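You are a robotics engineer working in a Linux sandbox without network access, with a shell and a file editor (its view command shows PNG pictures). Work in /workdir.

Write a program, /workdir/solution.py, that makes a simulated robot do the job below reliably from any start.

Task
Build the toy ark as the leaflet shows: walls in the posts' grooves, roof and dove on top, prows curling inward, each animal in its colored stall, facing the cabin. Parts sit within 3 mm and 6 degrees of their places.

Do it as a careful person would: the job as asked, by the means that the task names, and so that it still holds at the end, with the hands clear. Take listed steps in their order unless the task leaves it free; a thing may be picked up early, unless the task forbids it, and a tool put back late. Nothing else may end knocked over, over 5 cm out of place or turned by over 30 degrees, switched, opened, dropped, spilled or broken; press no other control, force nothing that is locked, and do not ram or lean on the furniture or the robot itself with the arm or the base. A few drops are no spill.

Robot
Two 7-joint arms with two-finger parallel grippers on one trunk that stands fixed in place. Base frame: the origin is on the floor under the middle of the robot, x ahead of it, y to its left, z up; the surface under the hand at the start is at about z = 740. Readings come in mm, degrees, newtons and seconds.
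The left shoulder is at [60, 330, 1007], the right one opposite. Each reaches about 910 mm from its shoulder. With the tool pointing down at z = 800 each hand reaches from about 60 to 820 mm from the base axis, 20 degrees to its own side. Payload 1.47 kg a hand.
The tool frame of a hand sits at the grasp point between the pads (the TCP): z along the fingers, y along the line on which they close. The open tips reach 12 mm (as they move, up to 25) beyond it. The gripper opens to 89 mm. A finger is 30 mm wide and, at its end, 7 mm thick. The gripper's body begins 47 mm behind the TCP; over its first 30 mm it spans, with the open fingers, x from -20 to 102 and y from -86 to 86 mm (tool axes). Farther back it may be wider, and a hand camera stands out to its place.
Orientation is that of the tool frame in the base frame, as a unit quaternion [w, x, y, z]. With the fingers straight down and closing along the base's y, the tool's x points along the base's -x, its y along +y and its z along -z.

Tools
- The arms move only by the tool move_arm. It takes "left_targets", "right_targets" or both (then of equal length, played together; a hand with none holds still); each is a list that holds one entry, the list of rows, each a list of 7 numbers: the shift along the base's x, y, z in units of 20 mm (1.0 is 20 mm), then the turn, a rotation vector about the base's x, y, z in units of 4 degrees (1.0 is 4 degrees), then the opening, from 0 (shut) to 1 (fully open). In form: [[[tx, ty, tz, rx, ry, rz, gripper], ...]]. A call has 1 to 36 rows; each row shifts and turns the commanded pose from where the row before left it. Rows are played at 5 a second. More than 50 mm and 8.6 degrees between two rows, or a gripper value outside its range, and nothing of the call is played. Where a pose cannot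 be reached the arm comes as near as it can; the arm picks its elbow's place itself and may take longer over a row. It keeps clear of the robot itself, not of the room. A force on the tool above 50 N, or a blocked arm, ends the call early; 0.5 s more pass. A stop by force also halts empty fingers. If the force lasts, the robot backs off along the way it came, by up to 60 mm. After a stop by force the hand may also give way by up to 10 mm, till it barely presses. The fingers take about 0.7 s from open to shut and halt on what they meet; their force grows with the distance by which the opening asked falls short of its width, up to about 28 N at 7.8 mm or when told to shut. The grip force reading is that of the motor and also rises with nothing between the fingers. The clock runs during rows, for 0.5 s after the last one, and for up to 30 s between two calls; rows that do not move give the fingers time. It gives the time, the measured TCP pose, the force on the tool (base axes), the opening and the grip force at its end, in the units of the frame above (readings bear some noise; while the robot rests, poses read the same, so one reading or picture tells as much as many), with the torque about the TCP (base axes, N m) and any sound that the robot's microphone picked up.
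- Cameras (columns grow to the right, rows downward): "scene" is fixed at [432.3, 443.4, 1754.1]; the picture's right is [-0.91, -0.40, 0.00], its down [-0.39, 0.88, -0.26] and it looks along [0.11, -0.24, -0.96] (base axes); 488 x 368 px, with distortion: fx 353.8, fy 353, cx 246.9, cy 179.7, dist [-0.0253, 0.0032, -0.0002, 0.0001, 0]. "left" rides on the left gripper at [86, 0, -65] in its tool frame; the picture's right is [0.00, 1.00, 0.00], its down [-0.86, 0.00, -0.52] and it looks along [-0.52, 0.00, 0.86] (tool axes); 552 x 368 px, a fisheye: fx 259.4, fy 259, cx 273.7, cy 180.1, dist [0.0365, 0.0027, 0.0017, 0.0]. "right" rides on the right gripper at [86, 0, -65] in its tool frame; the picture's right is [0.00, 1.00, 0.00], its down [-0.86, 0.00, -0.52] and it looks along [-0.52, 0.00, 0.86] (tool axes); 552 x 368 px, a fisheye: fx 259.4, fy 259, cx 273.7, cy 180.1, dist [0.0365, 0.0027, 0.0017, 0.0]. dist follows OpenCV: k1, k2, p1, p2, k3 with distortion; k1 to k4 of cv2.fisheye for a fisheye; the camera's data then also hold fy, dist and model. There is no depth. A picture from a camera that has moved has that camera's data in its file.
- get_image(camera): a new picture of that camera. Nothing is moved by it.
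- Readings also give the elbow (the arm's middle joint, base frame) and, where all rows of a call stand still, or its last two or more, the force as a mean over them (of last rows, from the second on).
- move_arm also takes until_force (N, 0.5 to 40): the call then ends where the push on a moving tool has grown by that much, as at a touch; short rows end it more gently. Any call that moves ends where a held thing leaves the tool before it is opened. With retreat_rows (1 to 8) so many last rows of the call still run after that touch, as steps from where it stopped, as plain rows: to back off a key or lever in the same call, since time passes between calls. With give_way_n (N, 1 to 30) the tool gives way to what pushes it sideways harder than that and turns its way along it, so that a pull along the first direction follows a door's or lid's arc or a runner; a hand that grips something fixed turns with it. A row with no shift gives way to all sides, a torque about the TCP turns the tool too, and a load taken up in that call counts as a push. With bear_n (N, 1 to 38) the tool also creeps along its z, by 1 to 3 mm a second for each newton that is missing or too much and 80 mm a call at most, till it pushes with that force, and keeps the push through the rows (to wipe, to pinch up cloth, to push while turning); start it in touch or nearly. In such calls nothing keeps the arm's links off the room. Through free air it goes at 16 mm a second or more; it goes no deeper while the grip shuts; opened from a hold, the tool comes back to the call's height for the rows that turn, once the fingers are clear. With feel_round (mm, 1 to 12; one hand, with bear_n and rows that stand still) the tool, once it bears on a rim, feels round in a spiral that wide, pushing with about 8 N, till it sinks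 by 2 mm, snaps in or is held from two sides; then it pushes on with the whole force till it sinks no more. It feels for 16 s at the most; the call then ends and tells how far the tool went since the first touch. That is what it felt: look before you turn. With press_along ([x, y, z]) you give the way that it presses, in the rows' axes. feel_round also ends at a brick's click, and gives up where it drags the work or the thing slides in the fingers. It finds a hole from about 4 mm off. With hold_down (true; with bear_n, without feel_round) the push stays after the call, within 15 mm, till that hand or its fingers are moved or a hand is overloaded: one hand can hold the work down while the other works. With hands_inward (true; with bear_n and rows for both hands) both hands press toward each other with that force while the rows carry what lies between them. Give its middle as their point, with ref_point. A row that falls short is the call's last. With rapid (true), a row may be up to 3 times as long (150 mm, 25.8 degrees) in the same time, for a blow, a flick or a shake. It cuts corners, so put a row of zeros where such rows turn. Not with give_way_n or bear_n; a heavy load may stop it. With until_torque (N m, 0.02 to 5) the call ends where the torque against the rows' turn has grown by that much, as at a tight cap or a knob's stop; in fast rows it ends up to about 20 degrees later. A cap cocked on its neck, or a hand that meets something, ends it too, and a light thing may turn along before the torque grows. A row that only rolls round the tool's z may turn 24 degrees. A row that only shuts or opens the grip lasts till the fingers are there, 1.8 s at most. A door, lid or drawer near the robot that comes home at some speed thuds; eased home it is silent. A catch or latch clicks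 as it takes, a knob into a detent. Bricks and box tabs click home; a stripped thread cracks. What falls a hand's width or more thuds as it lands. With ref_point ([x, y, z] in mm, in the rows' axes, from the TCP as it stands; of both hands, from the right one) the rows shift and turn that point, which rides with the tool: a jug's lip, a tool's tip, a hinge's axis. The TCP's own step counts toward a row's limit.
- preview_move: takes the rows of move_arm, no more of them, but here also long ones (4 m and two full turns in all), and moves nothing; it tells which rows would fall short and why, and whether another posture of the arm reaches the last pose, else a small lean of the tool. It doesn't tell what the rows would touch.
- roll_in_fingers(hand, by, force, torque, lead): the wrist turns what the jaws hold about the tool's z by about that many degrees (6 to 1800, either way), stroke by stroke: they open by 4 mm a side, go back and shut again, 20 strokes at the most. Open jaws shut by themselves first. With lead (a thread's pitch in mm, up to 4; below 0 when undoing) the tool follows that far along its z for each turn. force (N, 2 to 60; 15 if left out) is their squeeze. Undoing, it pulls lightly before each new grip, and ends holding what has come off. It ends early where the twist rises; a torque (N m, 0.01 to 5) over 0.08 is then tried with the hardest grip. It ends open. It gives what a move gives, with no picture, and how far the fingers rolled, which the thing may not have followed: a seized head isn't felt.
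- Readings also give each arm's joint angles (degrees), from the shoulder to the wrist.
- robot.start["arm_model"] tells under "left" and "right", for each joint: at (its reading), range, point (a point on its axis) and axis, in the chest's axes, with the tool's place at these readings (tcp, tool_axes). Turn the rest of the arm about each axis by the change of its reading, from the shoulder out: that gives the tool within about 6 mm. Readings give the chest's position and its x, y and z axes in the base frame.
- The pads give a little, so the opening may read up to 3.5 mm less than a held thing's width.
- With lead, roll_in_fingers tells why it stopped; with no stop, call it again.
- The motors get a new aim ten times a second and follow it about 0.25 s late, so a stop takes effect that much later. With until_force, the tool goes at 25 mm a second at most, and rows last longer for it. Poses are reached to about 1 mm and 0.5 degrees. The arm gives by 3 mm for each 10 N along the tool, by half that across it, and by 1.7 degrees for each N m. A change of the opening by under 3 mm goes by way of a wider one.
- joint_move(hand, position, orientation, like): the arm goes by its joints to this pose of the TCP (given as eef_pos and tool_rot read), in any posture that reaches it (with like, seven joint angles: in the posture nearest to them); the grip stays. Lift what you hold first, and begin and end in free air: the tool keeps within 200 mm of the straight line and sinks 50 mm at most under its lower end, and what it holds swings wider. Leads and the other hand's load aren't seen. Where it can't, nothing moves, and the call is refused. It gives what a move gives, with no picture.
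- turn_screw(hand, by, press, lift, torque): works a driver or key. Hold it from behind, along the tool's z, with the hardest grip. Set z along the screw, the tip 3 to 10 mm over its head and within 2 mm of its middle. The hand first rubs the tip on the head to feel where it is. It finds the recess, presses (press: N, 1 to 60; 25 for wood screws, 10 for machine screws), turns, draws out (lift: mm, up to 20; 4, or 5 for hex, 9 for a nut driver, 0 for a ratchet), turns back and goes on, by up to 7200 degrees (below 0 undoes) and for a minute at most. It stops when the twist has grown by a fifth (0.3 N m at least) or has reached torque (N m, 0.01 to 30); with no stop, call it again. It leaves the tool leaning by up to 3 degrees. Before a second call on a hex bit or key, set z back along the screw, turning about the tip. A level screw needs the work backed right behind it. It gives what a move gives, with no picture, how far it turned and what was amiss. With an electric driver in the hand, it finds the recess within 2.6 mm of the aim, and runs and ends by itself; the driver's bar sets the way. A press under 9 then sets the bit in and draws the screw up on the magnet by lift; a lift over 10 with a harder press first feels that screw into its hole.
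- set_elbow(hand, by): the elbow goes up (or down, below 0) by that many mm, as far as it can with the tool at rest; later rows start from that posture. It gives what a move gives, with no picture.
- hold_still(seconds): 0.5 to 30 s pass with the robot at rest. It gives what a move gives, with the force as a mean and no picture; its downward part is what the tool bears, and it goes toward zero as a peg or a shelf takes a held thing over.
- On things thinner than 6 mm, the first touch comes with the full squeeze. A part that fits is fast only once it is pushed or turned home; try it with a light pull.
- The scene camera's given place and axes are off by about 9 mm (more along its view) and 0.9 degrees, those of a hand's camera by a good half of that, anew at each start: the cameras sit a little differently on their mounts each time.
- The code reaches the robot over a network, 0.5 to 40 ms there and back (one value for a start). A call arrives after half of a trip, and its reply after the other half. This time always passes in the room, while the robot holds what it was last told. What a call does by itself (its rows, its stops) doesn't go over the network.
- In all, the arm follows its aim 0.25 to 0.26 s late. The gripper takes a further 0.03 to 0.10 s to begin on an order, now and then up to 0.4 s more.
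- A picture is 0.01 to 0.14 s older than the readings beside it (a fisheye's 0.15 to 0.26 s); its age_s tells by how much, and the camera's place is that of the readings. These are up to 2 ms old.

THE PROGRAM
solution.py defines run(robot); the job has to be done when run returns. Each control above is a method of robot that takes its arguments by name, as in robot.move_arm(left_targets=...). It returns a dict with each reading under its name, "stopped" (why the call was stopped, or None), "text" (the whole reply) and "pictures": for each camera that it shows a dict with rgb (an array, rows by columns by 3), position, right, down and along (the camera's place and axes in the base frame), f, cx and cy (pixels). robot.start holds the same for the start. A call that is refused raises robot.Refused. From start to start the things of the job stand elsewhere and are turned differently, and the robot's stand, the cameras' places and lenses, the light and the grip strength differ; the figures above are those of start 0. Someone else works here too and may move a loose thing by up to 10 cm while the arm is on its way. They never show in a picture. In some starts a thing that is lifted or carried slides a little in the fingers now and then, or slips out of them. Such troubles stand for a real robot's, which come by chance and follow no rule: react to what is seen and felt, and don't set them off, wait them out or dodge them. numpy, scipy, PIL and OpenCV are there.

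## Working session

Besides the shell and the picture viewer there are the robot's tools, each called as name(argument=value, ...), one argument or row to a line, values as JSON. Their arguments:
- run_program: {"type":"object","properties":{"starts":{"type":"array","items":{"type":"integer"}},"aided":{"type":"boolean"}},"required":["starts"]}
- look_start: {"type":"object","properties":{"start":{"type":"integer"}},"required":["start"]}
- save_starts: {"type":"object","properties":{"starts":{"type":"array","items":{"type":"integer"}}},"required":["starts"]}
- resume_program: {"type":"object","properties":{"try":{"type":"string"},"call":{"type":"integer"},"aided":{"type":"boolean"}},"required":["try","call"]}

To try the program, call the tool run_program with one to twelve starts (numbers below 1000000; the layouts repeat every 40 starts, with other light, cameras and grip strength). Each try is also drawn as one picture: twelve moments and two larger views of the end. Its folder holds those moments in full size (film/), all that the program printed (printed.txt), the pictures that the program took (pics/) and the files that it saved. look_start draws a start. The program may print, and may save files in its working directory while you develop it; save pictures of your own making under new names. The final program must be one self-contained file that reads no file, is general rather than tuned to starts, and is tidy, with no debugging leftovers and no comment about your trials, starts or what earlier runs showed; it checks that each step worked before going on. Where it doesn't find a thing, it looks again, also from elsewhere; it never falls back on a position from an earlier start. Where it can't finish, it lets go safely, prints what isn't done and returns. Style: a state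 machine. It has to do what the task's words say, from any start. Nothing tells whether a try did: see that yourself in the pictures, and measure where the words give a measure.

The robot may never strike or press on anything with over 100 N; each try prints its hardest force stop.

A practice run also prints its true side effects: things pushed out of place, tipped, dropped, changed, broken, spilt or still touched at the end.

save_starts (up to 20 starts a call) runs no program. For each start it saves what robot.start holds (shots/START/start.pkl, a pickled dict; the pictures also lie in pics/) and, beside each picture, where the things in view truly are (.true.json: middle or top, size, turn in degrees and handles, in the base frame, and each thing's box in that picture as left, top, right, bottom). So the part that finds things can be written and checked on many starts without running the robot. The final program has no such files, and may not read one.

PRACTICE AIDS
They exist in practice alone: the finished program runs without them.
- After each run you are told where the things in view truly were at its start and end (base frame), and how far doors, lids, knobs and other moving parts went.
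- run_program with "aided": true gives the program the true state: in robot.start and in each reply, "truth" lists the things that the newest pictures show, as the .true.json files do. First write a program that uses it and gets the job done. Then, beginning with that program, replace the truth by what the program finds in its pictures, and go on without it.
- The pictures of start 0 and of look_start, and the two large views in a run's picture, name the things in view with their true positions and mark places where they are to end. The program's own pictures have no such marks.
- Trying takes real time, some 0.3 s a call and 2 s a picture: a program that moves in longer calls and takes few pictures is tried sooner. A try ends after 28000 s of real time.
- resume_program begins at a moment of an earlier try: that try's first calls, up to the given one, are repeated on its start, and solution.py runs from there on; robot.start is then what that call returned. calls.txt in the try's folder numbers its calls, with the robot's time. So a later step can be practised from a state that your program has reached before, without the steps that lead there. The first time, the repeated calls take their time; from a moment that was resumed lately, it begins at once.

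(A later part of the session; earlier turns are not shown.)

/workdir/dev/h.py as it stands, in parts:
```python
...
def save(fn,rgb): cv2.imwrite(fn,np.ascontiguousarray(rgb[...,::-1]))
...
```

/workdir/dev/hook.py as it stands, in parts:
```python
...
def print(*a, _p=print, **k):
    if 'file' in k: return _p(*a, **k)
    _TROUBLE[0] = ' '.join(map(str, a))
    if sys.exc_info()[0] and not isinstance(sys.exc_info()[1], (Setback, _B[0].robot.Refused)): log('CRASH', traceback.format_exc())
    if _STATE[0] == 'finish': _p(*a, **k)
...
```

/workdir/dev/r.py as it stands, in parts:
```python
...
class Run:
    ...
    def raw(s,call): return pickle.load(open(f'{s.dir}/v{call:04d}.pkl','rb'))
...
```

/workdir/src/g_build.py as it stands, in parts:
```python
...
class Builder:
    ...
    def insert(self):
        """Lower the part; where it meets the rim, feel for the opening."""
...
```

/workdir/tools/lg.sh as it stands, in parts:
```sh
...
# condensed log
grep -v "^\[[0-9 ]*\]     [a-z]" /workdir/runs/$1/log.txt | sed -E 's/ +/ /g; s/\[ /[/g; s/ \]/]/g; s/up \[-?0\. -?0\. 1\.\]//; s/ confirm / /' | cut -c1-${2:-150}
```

```bash
cd /workdir; for s in 0 5 43 22; do echo "#### $s"; grep -E "=====|FOUND|FORCED|WIPE|SETBACK|CRASH|INJECT|END|STOP " runs/029_start$s/log.txt | sed -E 's/ +/ /g; s/\[ /[/g; s/ \]/]/g; s/up \[-?0\. -?0\. 1\.\]//g' | cut -c1-170; done
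```

```text
#### 0
[78 112] ===== left hull [717.2 163.2 739.9] yaw -85.7  cost 0.9 lean 14 PULL tool [144. -47. 67.]
[110 182] FOUND hull [703.1 160.7 739.9] yaw -94.0  1.77 False TRUE [-0.1 0.3 0.1] yaw 0 tilt 0 mine tilt 0
[110 182] ===== left hull [703.1 160.7 739.9] yaw -94.0  cost 0.9 lean 14 PULL tool [-144. -47. 67.]
[142 227] FOUND hull [694.6 162.2 739.9] yaw -89.2  1.81 False TRUE [0.4 -0.2 0.1] yaw 0 tilt 0 mine tilt 0
[142 227] ===== left sheep [480.6 148.5 739.9] yaw 159.2  cost 1.0 lean 0 0 -> [714. 306. 787.]  tool [-6. -0. 41.]
[156 254] INJECT drop at [574. 217. 901.] 0.4303181627957865
[156 254] SETBACK in transport transport: dev drop
[179 280] FOUND sheep [492.3 144.3 748.1] yaw 76.9 up [-0.97 0.23 -0.03] 1.52 False TRUE [0. 0.7 0.5] yaw 0 tilt 92 mine tilt 92
[179 280] FORCED slide sheep [474. 149. 748.] pull [-15. 67. 0.]
[179 280] ===== left sheep [492.3 144.3 748.1] yaw 76.9 up [-0.97 0.23 -0.03] cost 0.3 lean 0 PULL tool [3. -31. 20.]
[205 336] FOUND giraffe [605.8 217.1 739.9] yaw 12.3  1.47 False TRUE [0.2 -0.3 0.1] yaw 1 tilt 0 mine tilt 0
[205 336] FORCED slide sheep [474. 149. 748.] pull [15. 67. 0.]
[205 336] ===== left sheep [492. 144. 748.1] yaw 76.5 up [-0.97 0.23 -0.03] cost 0.3 lean 0 PULL tool [3. -31. 17.]
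[214 360] WIPE [16. 67.9 0.] F [0. -1.1 2.8] None
[235 382] FOUND sheep [508.2 211.8 748.1] yaw 77.7 up [-0.98 0.21 -0.03] 1.52 False TRUE [0.2 0.5 0.5] yaw -1 tilt 92 mine tilt 92
[235 382] ===== left sheep [484.7 315.2 739.9] yaw -164.4  cost 1.0 lean 0 0 -> [714. 306. 787.]  tool [-6. -0. 41.]
[249 426] INJECT drop at [622. 310. 901.] 0.6034873636792641
[249 426] SETBACK in transport transport: dev drop
[271 451] FOUND sheep [472. 482.3 748.1] yaw -165.8 up [0.25 -0.97 -0.03] 1.36 False TRUE [-1. 0.3 0.5] yaw -0 tilt 92 mine tilt 92
[271 451] FORCED slide sheep [476. 464. 748.] pull [-12. 70. 0.]
[271 451] ===== left sheep [472. 482.3 748.1] yaw -165.8 up [0.25 -0.97 -0.03] cost 1.9 lean 20 PULL tool [-2. -33. -0.]
[297 504] FOUND elephant [538. 355.5 748.1] yaw 1.2 up [-0.02 1. -0.02] 1.43 False mine tilt 91
[297 504] FORCED slide elephant [538. 380. 747.] pull [-53. -48. 0.]
[297 504] ===== left elephant [538. 355.5 748.1] yaw 1.2 up [-0.02 1. -0.02] cost 0.3 lean 0 PULL tool [-3. -31. 17.]
[306 536] WIPE [-51.3 -47.4 -0.1] F [0.4 0.9 2.8] None
[322 556] FOUND elephant [485.5 308.5 748.1] yaw 0.6 up [-0.01 1. -0.02] 1.43 False mine tilt 91
[322 556] FORCED slide sheep [476. 464. 747.] pull [-12. 70. 0.]
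[322 556] ===== left sheep [472.6 482.7 748.1] yaw -167.0 up [0.22 -0.97 -0.03] cost 1.9 lean 20 PULL tool [-2. -33. -0.]
[331 589] WIPE [-12.3 70.2 -17.1] F [1.5 -1.6 2.5] None
[352 616] FOUND sheep [471.8 483.6 748.1] yaw -163.9 up [0.28 -0.96 -0.03] 1.50 False TRUE [-0.4 -0.1 0.5] yaw -1 tilt 92 mine tilt 92
[352 616] ===== right sheep [508.2 211.8 748.1] yaw 77.7 up [-0.98 0.21 -0.03] cost 15.9 lean 56 36 -> [509. 180. 740.] STOP ROUGH  tool [1. -20. 41.]
[393 708] ===== left sheep [510.5 180.8 739.9] yaw -1.8  cost 1.0 lean 0 0 -> [714. 306. 787.]  tool [-6. -0. 41.]
[418 754] ===== left sheep [471.8 483.6 748.1] yaw -163.9 up [0.28 -0.96 -0.03] cost 1.9 lean 20 PULL tool [-2. -33. -0.]
[427 783] WIPE [-15.8 67.3 -16.4] F [0.4 -3.1 5.3] None
[448 810] FOUND sheep [472.1 485.5 748.1] yaw -165.0 up [0.26 -0.97 -0.03] 1.54 False TRUE [-0.3 0. 0.5] yaw 0 tilt 92 mine tilt 92
[448 810] END ['sheep', 'prow', 'prow'] cpu 192 MB 210 setbacks 2
#### 5
[78 115] ===== right giraffe [777.5 -29.8 740.1] yaw 86.6  cost 15.7 lean 54 54 -> [556. -176. 740.] STOP  tool [2. -0. 79.]
[102 186] ===== left giraffe [566.7 -25.6 740.1] yaw -0.4  cost 1.2 lean 0 0 -> [701. 106. 788.]  tool [-11. -0. 48.]
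[117 212] INJECT drop at [660. 66. 924.] 0.6341355674408538
[117 212] SETBACK in transport transport: dev drop
[139 241] FOUND giraffe [745.9 63.8 812.5] yaw -177.9 up [0.6 0.02 -0.8] 1.66 True mine tilt 143
[139 241] FORCED slide giraffe [769. 64. 780.] pull [33. 61. 0.]
[139 241] ===== left giraffe [745.9 63.8 812.5] yaw -177.9 up [0.6 0.02 -0.8] cost 1.3 lean 20 PULL tool [-23. 3. 8.]
[146 270] SETBACK in drag drag: the left arm was stopped in row 10 (left hand): the force on the tool changed by as much as was asked; the commanded pose now lies on the 
[170 304] FOUND giraffe [745.7 62.9 812.9] yaw -177.0 up [0.61 0.03 -0.79] 1.56 True mine tilt 143
[170 304] ===== left giraffe [745.7 62.9 812.9] yaw -177.0 up [0.61 0.03 -0.79] cost 1.3 lean 20 PULL tool [-23. 3. 8.]
[177 332] SETBACK in drag drag: the left arm was stopped in row 10 (left hand): the force on the tool changed by as much as was asked; the commanded pose now lies on the 
[201 366] FOUND giraffe [745.6 63.1 813.] yaw -177.6 up [0.6 0.03 -0.8] 1.51 True mine tilt 143
[201 366] ===== left giraffe [745.6 63.1 813.] yaw -177.6 up [0.6 0.03 -0.8] cost 1.3 lean 20 PULL tool [-23. 3. 8.]
[208 396] SETBACK in drag drag: the left arm was stopped in row 10 (left hand): the force on the tool changed by as much as was asked; the commanded pose now lies on the 
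[232 429] FOUND giraffe [745.7 63.1 812.8] yaw -178.0 up [0.61 0.03 -0.8] 1.53 True mine tilt 143
[232 429] ===== left giraffe [745.7 63.1 812.8] yaw -178.0 up [0.61 0.03 -0.8] cost 1.3 lean 20 PULL tool [-23. 3. 8.]
[239 456] SETBACK in drag drag: the left arm was stopped in row 10 (left hand): the force on the tool changed by as much as was asked; the commanded pose now lies on the 
[263 489] FOUND giraffe [748.3 63. 810.1] yaw -176.8 up [0.59 0.03 -0.81] 1.27 True mine tilt 144
[263 489] ===== left giraffe [555.8 -175.3 740.1] yaw 120.1  cost 2.1 lean 12 12 -> [701. 106. 788.]  tool [-8. -0. 51.]
[277 528] INJECT drop at [604. -69. 923.] 0.3554297532979219
[277 528] SETBACK in transport transport: dev drop
[300 556] FOUND giraffe [550.9 21.1 748.2] yaw -148.6 up [0.52 -0.85 -0.01] 1.58 False TRUE [0.2 -0.4 0.3] yaw 1 tilt 91 mine tilt 91
[300 556] FORCED slide lion [506. -79. 762.] pull None
[300 556] ===== right lion [505.6 -78.2 740.1] yaw -67.4  cost 6.1 lean 0 0 -> [554. -170. 740.] STOP  tool [-6. -0. 42.]
[323 609] FORCED slide giraffe [571. -14. 748.] pull [-59. -36. 0.]
[323 609] ===== right giraffe [550.9 21.1 748.2] yaw -148.6 up [0.52 -0.85 -0.01] cost 0.3 lean 0 PULL tool [4. -31. 30.]
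[332 630] WIPE [-60. -36.4 -0.1] F [1. 0.9 1.7] None
[353 657] FOUND giraffe [491.6 -14.1 748.2] yaw -148.3 up [0.53 -0.85 -0.01] 1.60 False TRUE [0.2 -0.4 0.3] yaw 0 tilt 91 mine tilt 91
[353 657] ===== right giraffe [491.6 -14.1 748.2] yaw -148.3 up [0.53 -0.85 -0.01] cost 16.9 lean 46 45 -> [701. 106. 788.] ROUGH  tool [-4. -22. 39.]
[396 743] ===== right lion [536.9 136.1 740.1] yaw -126.6  cost 0.9 lean 0 0 -> [699. -134. 788.]  tool [-6. -0. 42.]
[410 773] INJECT drop at [561. 73. 933.] 0.20898243316292164
[410 773] SETBACK in transport transport: dev drop
[433 807] FOUND lion [589. -58.8 748.3] yaw -109.0 up [-0.95 0.33 -0.03] 1.43 False mine tilt 92
[433 807] END ['giraffe', 'lion', 'lion'] cpu 198 MB 210 setbacks 7
#### 43
[78 115] ===== right hull [727.6 -78.5 739.7] yaw -89.7  cost 0.9 lean 14 PULL tool [144. -47. 67.]
[111 191] FOUND hull [710.3 -81.8 739.7] yaw -99.7  1.82 False TRUE [-0.3 -0.2 0.3] yaw -0 tilt 0 mine tilt 0
[111 191] ===== right sheep [581.8 -228.1 739.7] yaw -161.1  cost 5.8 lean 0 0 -> [519. -145. 740.] STOP  tool [-0. -0. 35.]
[134 236] ===== left hull [710.3 -81.8 739.7] yaw -99.7  cost 0.9 lean 14 PULL tool [-144. -47. 67.]
[168 289] FOUND hull [692.8 -79. 739.7] yaw -90.2  1.81 False TRUE [0.2 -0. 0.3] yaw 0 tilt 0 mine tilt 0
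[168 289] ===== right giraffe [606.9 25.1 739.7] yaw -72.0  cost 8.3 lean 0 0 -> [534. -235. 740.] STOP  tool [-11. -0. 48.]
[191 331] ===== left hull [692.8 -79. 739.7] yaw -90.2  cost 0.9 lean 14 PULL tool [-144. -47. 67.]
[225 382] FOUND hull [680.5 -77.5 739.7] yaw -83.4  1.83 False TRUE [-0.5 -0.5 0.3] yaw 0 tilt 0 mine tilt 0
[225 382] ===== left sheep [580.1 -65.4 739.7] yaw 100.4  cost 8.3 lean 0 0 -> [514. -65. 740.] STOP  tool [6. -0. 43.]
[249 428] ===== right hull [680.5 -77.5 739.7] yaw -83.4  cost 0.9 lean 14 PULL tool [144. -47. 67.]
[282 477] FOUND hull [666.1 -80.8 739.7] yaw -92.4  1.82 False TRUE [-0.1 -0.2 0.3] yaw 0 tilt 0 mine tilt 0
[282 477] ===== left hull [666.1 -80.8 739.7] yaw -92.4  cost 0.9 lean 14 PULL tool [-144. -47. 67.]
[316 530] FOUND hull [659.5 -79.9 739.7] yaw -88.8  1.81 False TRUE [-0.5 -0.1 0.3] yaw -0 tilt 0 mine tilt 0
[316 530] ===== right giraffe [853.3 -7. 739.7] yaw 112.2  cost 15.4 lean 45 45 -> [564. -485. 740.] STOP ROUGH  tool [13. 8. 88.]
[326 551] SETBACK in pick pick: the right arm was stopped in row 12 (right hand): the held thing left the tool; the commanded pose is now the measured one
[349 580] FOUND giraffe [805.2 29.2 747.8] yaw 104.7 up [-0.97 -0.25 -0.01] 1.50 False TRUE [-0.2 -0.1 0.7] yaw 0 tilt 91 mine tilt 91
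[349 580] FORCED slide giraffe [766. 20. 747.] pull [18. 66. 0.]
[349 580] ===== left giraffe [805.2 29.2 747.8] yaw 104.7 up [-0.97 -0.25 -0.01] cost 1.3 lean 20 PULL tool [4. -35. 17.]
[359 620] WIPE [18.5 64.2 -1.4] F [0.7 -2.2 2.3] None
[380 648] FOUND giraffe [823.2 93.4 747.8] yaw 104.5 up [-0.97 -0.25 -0.01] 1.57 False TRUE [-0.2 -0.3 0.7] yaw 0 tilt 91 mine tilt 91
[380 648] ===== left giraffe [823.2 93.4 747.8] yaw 104.5 up [-0.97 -0.25 -0.01] cost 13.6 lean 25 25 -> [529. -345. 748.] STOP ROUGH up [0. -1. -0.] tool [0. -23. 22.]
[420 730] ===== right post [564.7 140.7 739.7] yaw 114.7  cost 1.4 lean 0 0 -> [697. -134. 780.]  tool [-0. 1. 73.]
[435 758] INJECT drop at [581. 108. 920.] 0.10754338356068471
[435 758] SETBACK in transport transport: dev drop
[458 788] FOUND post [585.6 117.3 749.7] yaw -51.2 up [0.77 0.64 0.] 1.63 False TRUE [-0.6 0.1 0.3] yaw -179 tilt 90 mine tilt 90
[458 788] FORCED slide post [619. 145. 750.] pull [-48. -53. 0.]
[458 788] ===== left post [585.6 117.3 749.7] yaw -51.2 up [0.77 0.64 0.] cost 0.3 lean 0 PULL tool [34. 2. 36.]
[464 823] END ['post', 'post', 'post', 'post'] cpu 144 MB 210 setbacks 2
#### 22
[78 116] FORCED slide dove [585. -447. 746.] pull [-56. -41. 0.]
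[78 116] ===== right dove [606.2 -434.1 745.7] yaw -57.7 up [-0.85 -0.53 0.] cost 0.3 lean 0 PULL tool [-1. 30. 36.]
[88 171] WIPE [-56.2 -39.7 -0.2] F [0.1 -0.2 3.] None
[109 203] FOUND dove [551.4 -472.4 745.7] yaw -57.0 up [-0.84 -0.54 0.] 1.53 False TRUE [-0. -0.6 0.3] yaw -1 tilt 90 mine tilt 90
[109 203] ===== left hull [743.1 -29.1 739.7] yaw 76.5  cost 0.9 lean 14 PULL tool [144. 47. 67.]
[143 272] FOUND hull [725.9 -26.6 739.7] yaw 86.5  1.81 False TRUE [0.1 -0.4 0.3] yaw 1 tilt 0 mine tilt 0
[143 272] ===== left hull [725.9 -26.6 739.7] yaw 86.5  cost 0.9 lean 14 PULL tool [144. 47. 67.]
[177 325] FOUND hull [707.6 -24.4 739.7] yaw 96.2  1.83 False TRUE [0.4 0.4 0.3] yaw -0 tilt 0 mine tilt 0
[177 325] ===== right hull [707.6 -24.4 739.7] yaw 96.2  cost 0.9 lean 14 PULL tool [-144. 47. 67.]
[209 370] FOUND hull [692.6 -27.3 739.7] yaw 88.2  1.83 False TRUE [0.4 0.3 0.3] yaw -0 tilt 0 mine tilt 0
[209 370] ===== left hull [692.6 -27.3 739.7] yaw 88.2  cost 0.9 lean 14 PULL tool [144. 47. 67.]
[243 422] FOUND hull [686.2 -26.1 739.7] yaw 91.9  1.82 False TRUE [-0.2 0.1 0.3] yaw 0 tilt 0 mine tilt 0
[243 422] ===== left elephant [500.2 116.9 739.7] yaw 169.0  cost 0.8 lean 0 0 -> [662. 69. 787.]  tool [-6. -0. 44.]
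[258 452] INJECT drop at [607. 86. 905.] 0.6756173860867323
[258 452] SETBACK in transport transport: dev drop
[357 620] ===== left elephant [577. -136.7 739.7] yaw 164.6  cost 1.0 lean 0 0 -> [662. 69. 787.]  tool [7. -0. 45.]
[371 670] INJECT drop at [632. -26. 909.] 0.5822527060770541
[371 670] SETBACK in transport transport: dev drop
[394 699] FOUND elephant [641.5 -74.1 801.9] yaw -119.0 up [0.87 -0.48 -0.02] 1.31 False mine tilt 91
[471 852] END ['elephant', 'elephant', 'prow', 'prow'] cpu 227 MB 209 setbacks 2
```

View /workdir/runs/029_start22/film.png

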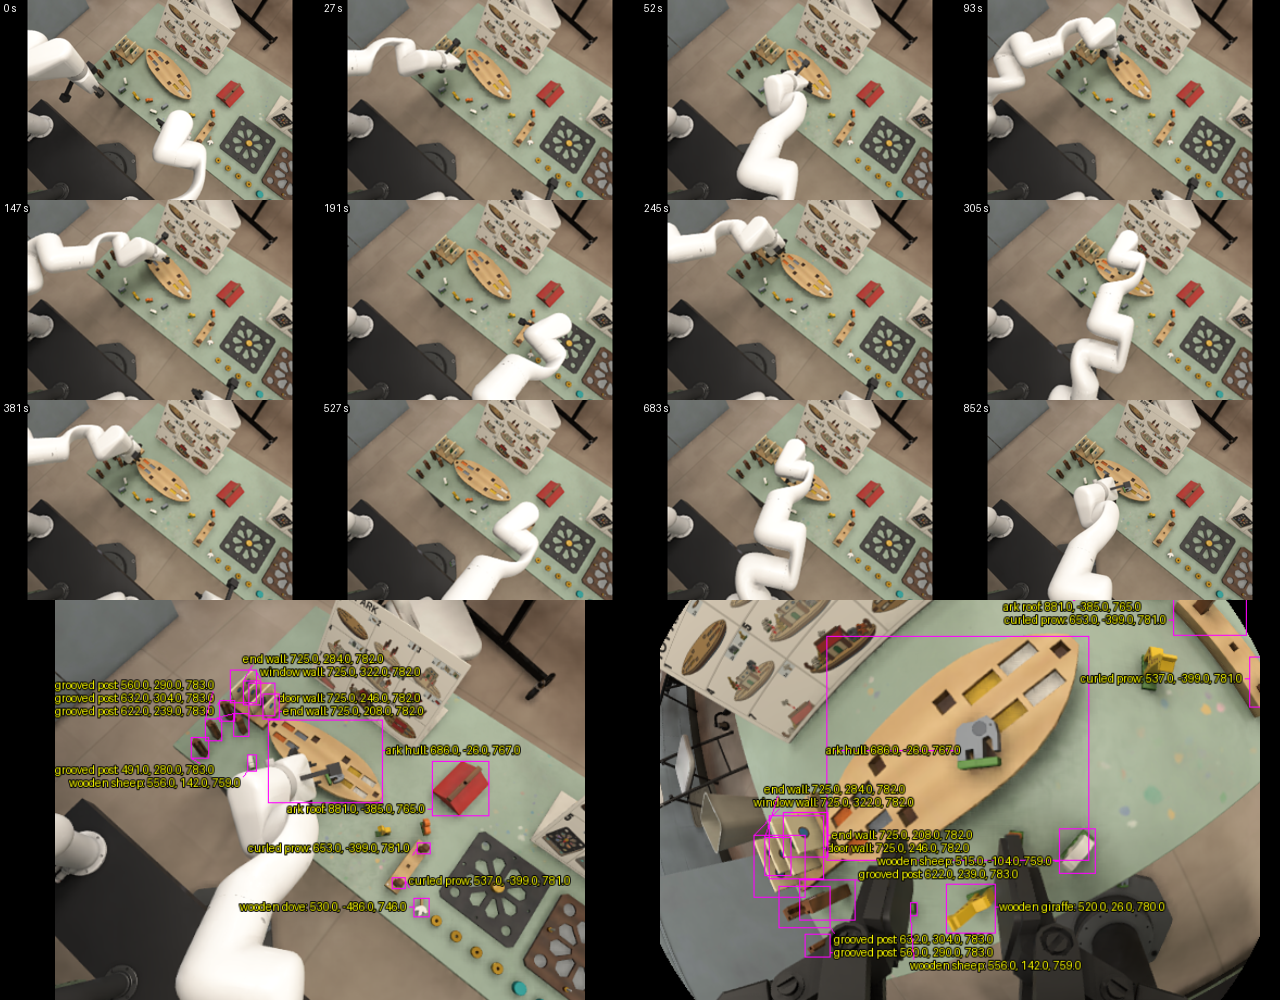

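```bash
cd /workdir && sed -n '/INJECT drop/,$p' runs/029_start22/log.txt | cut -c1-200 | head -50; ls runs/029_start22/film; cat dev/r.py; cat /tmp/s67.py
```

```text
[258 452]   INJECT drop at [607.  86. 905.] 0.6756173860867323
[258 452] SETBACK in transport transport: dev drop
[258 452] state recover
[261 455] state search
[280 477] search cpu 12 missing ['elephant']
[280 477] state search
[299 514] REFUSED joint_move it found no way there; nothing moved
[319 540] search cpu 23 missing ['elephant']
[319 540] state search
[357 620] search cpu 25 missing ['elephant']
[357 620] ===== left elephant [ 577.  -136.7  739.7] yaw 164.6 up [-0.  0.  1.] cost 1.0 lean 0 0 -> [662.  69. 787.]   up [-0.  0.  1.] tool [ 7. -0. 45.]
[363 656]   confirm approach elephant True 1.41 [-0.13 -0.45 -0.   -0.    0.   -0.7 ] 
[367 664]   picked w 14.2 of 14.0 dev [-0.78  0.   -0.27  0.    0.1   0.  ]
[371 670]   INJECT drop at [632. -26. 909.] 0.5822527060770541
[371 670] SETBACK in transport transport: dev drop
[371 670] state recover
[374 673] state search
[394 699]   FOUND elephant [641.5 -74.1 801.9] yaw -119.0 up [ 0.87 -0.48 -0.02] 1.31 False  mine tilt 91
[394 699] search cpu 35 missing ['elephant']
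[394 699] state search
[433 779] search cpu 16 missing ['elephant']
[433 779] state search
[471 852] search cpu 31 missing ['elephant']
[471 852] END ['elephant', 'elephant', 'prow', 'prow'] cpu 227 MB 209 setbacks 2
00_0s.png
01_27s.png
02_52s.png
03_93s.png
04_147s.png
05_191s.png
06_245s.png
07_305s.png
08_381s.png
09_527s.png
10_683s.png
11_852s.png
# offline access to a run's pickles
import os,sys
os.environ["OMP_NUM_THREADS"]=os.environ["OPENBLAS_NUM_THREADS"]="1"
exec(open('/workdir/dev/h.py').read())
_h=open('/workdir/dev/hook.py').read()
exec(_h[_h.index('def dpose'):_h.index('class Spy')]); exec(_h[_h.index('def _ref'):_h.index('_step = ')])
class _R:
    Refused=RuntimeError
class Run:
    def __init__(s,name):
        s.dir=f'/workdir/runs/{name}'; s.st=pickle.load(open(s.dir+'/static.pkl','rb')); r=_R(); r.start=s.st['start']
        s.b=Builder(r); s.S=s.b.scene
        for a,e in zip(s.b.arms,s.st['ev']): setev(a.camera,e)
        s.S.tabletop,s.S.bare=s.st['top'],s.st['bare']
        s.calls=sorted(int(f[-8:-4]) for f in glob.glob(s.dir+'/v*.pkl'))
    def raw(s,call): return pickle.load(open(f'{s.dir}/v{call:04d}.pkl','rb'))
    def view(s,call,load=True):
        d=s.raw(call)
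        if load: restore(s.b,d['snap'])
        arm=s.b.arms[d['side']=='right']
        v=View(dict(rgb=cv2.imdecode(d['rgb'],1),f=d['f'][0],fy=d['f'][1],cx=d['c'][0],cy=d['c'][1],dist=list(d['lens'][3::-1])),d['tool'],d['w'],arm.camera)
        v.state,v.truth,v.call,v.arm=d['state'],d['truth'],call,arm; return v
    def state(s,call,name=''):
        fn=max(glob.glob(f'{s.dir}/s{call:04d}_{name}*'),key=os.path.getmtime); n,snap=pickle.load(open(fn,'rb')); restore(s.b,snap); return n
    def each(s,state):
        for c in s.calls:
            if s.raw(c)['state']==state: yield s.view(c)
def true_of(v,thing):
    c=[t for t in map(truth_thing,v.truth or []) if t and t.name==thing.name]
    c=[t for t in c if length(t.middle-thing.middle)<25]
    return min(c,key=lambda t:length(t.middle-thing.middle)) if c else None
import sys; sys.path.insert(0,'/workdir/dev')
from r import *
R=Run('027_start67'); S,b=R.S,R.b
print(len(S.hull.model.cloud),len(S.hull.model.edges),len(S.hull.model.skin), S.hull.model.middle)
views=[R.view(c) for c in R.calls if 919<c<=943]; t=time.process_time(); S.search_parts(views,1.26); print('cpu',time.process_time()-t,S.suspect)
for p in S.loose():
    print(desc(p),p.middle,separation(p,S.hull)); t=time.process_time(); m=Planner(S,b.arms).draw_part(p)
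    if m: T=p.pose@m.grasp.tool; print('  ',m.thing.name,m.cost,m.arm.side,m.pull,T[:3,3],T[:3,2],T[:3,1],time.process_time()-t)
```

```bash
cd /workdir && cat > /tmp/v22.py <<'EOF'
import sys; sys.path.insert(0,'/workdir/dev')
from r import *
R=Run('029_start22')
cs=[c for c in R.calls if 261<c<=357]; print(cs)
ims=[cv2.imdecode(R.raw(c)['rgb'],1) for c in cs[:4]+cs[4:16:3][:2]]
save('/workdir/view/a.png',np.vstack([np.hstack(ims[i:i+2]) for i in (0,2,4)]))
EOF
python /tmp/v22.py
```

```text
[265, 270, 275, 280, 284, 287, 290, 293, 296, 299, 304, 307, 310, 313, 316, 319, 323, 326, 329, 332, 335, 338, 342, 345, 348, 351, 354, 357]
```

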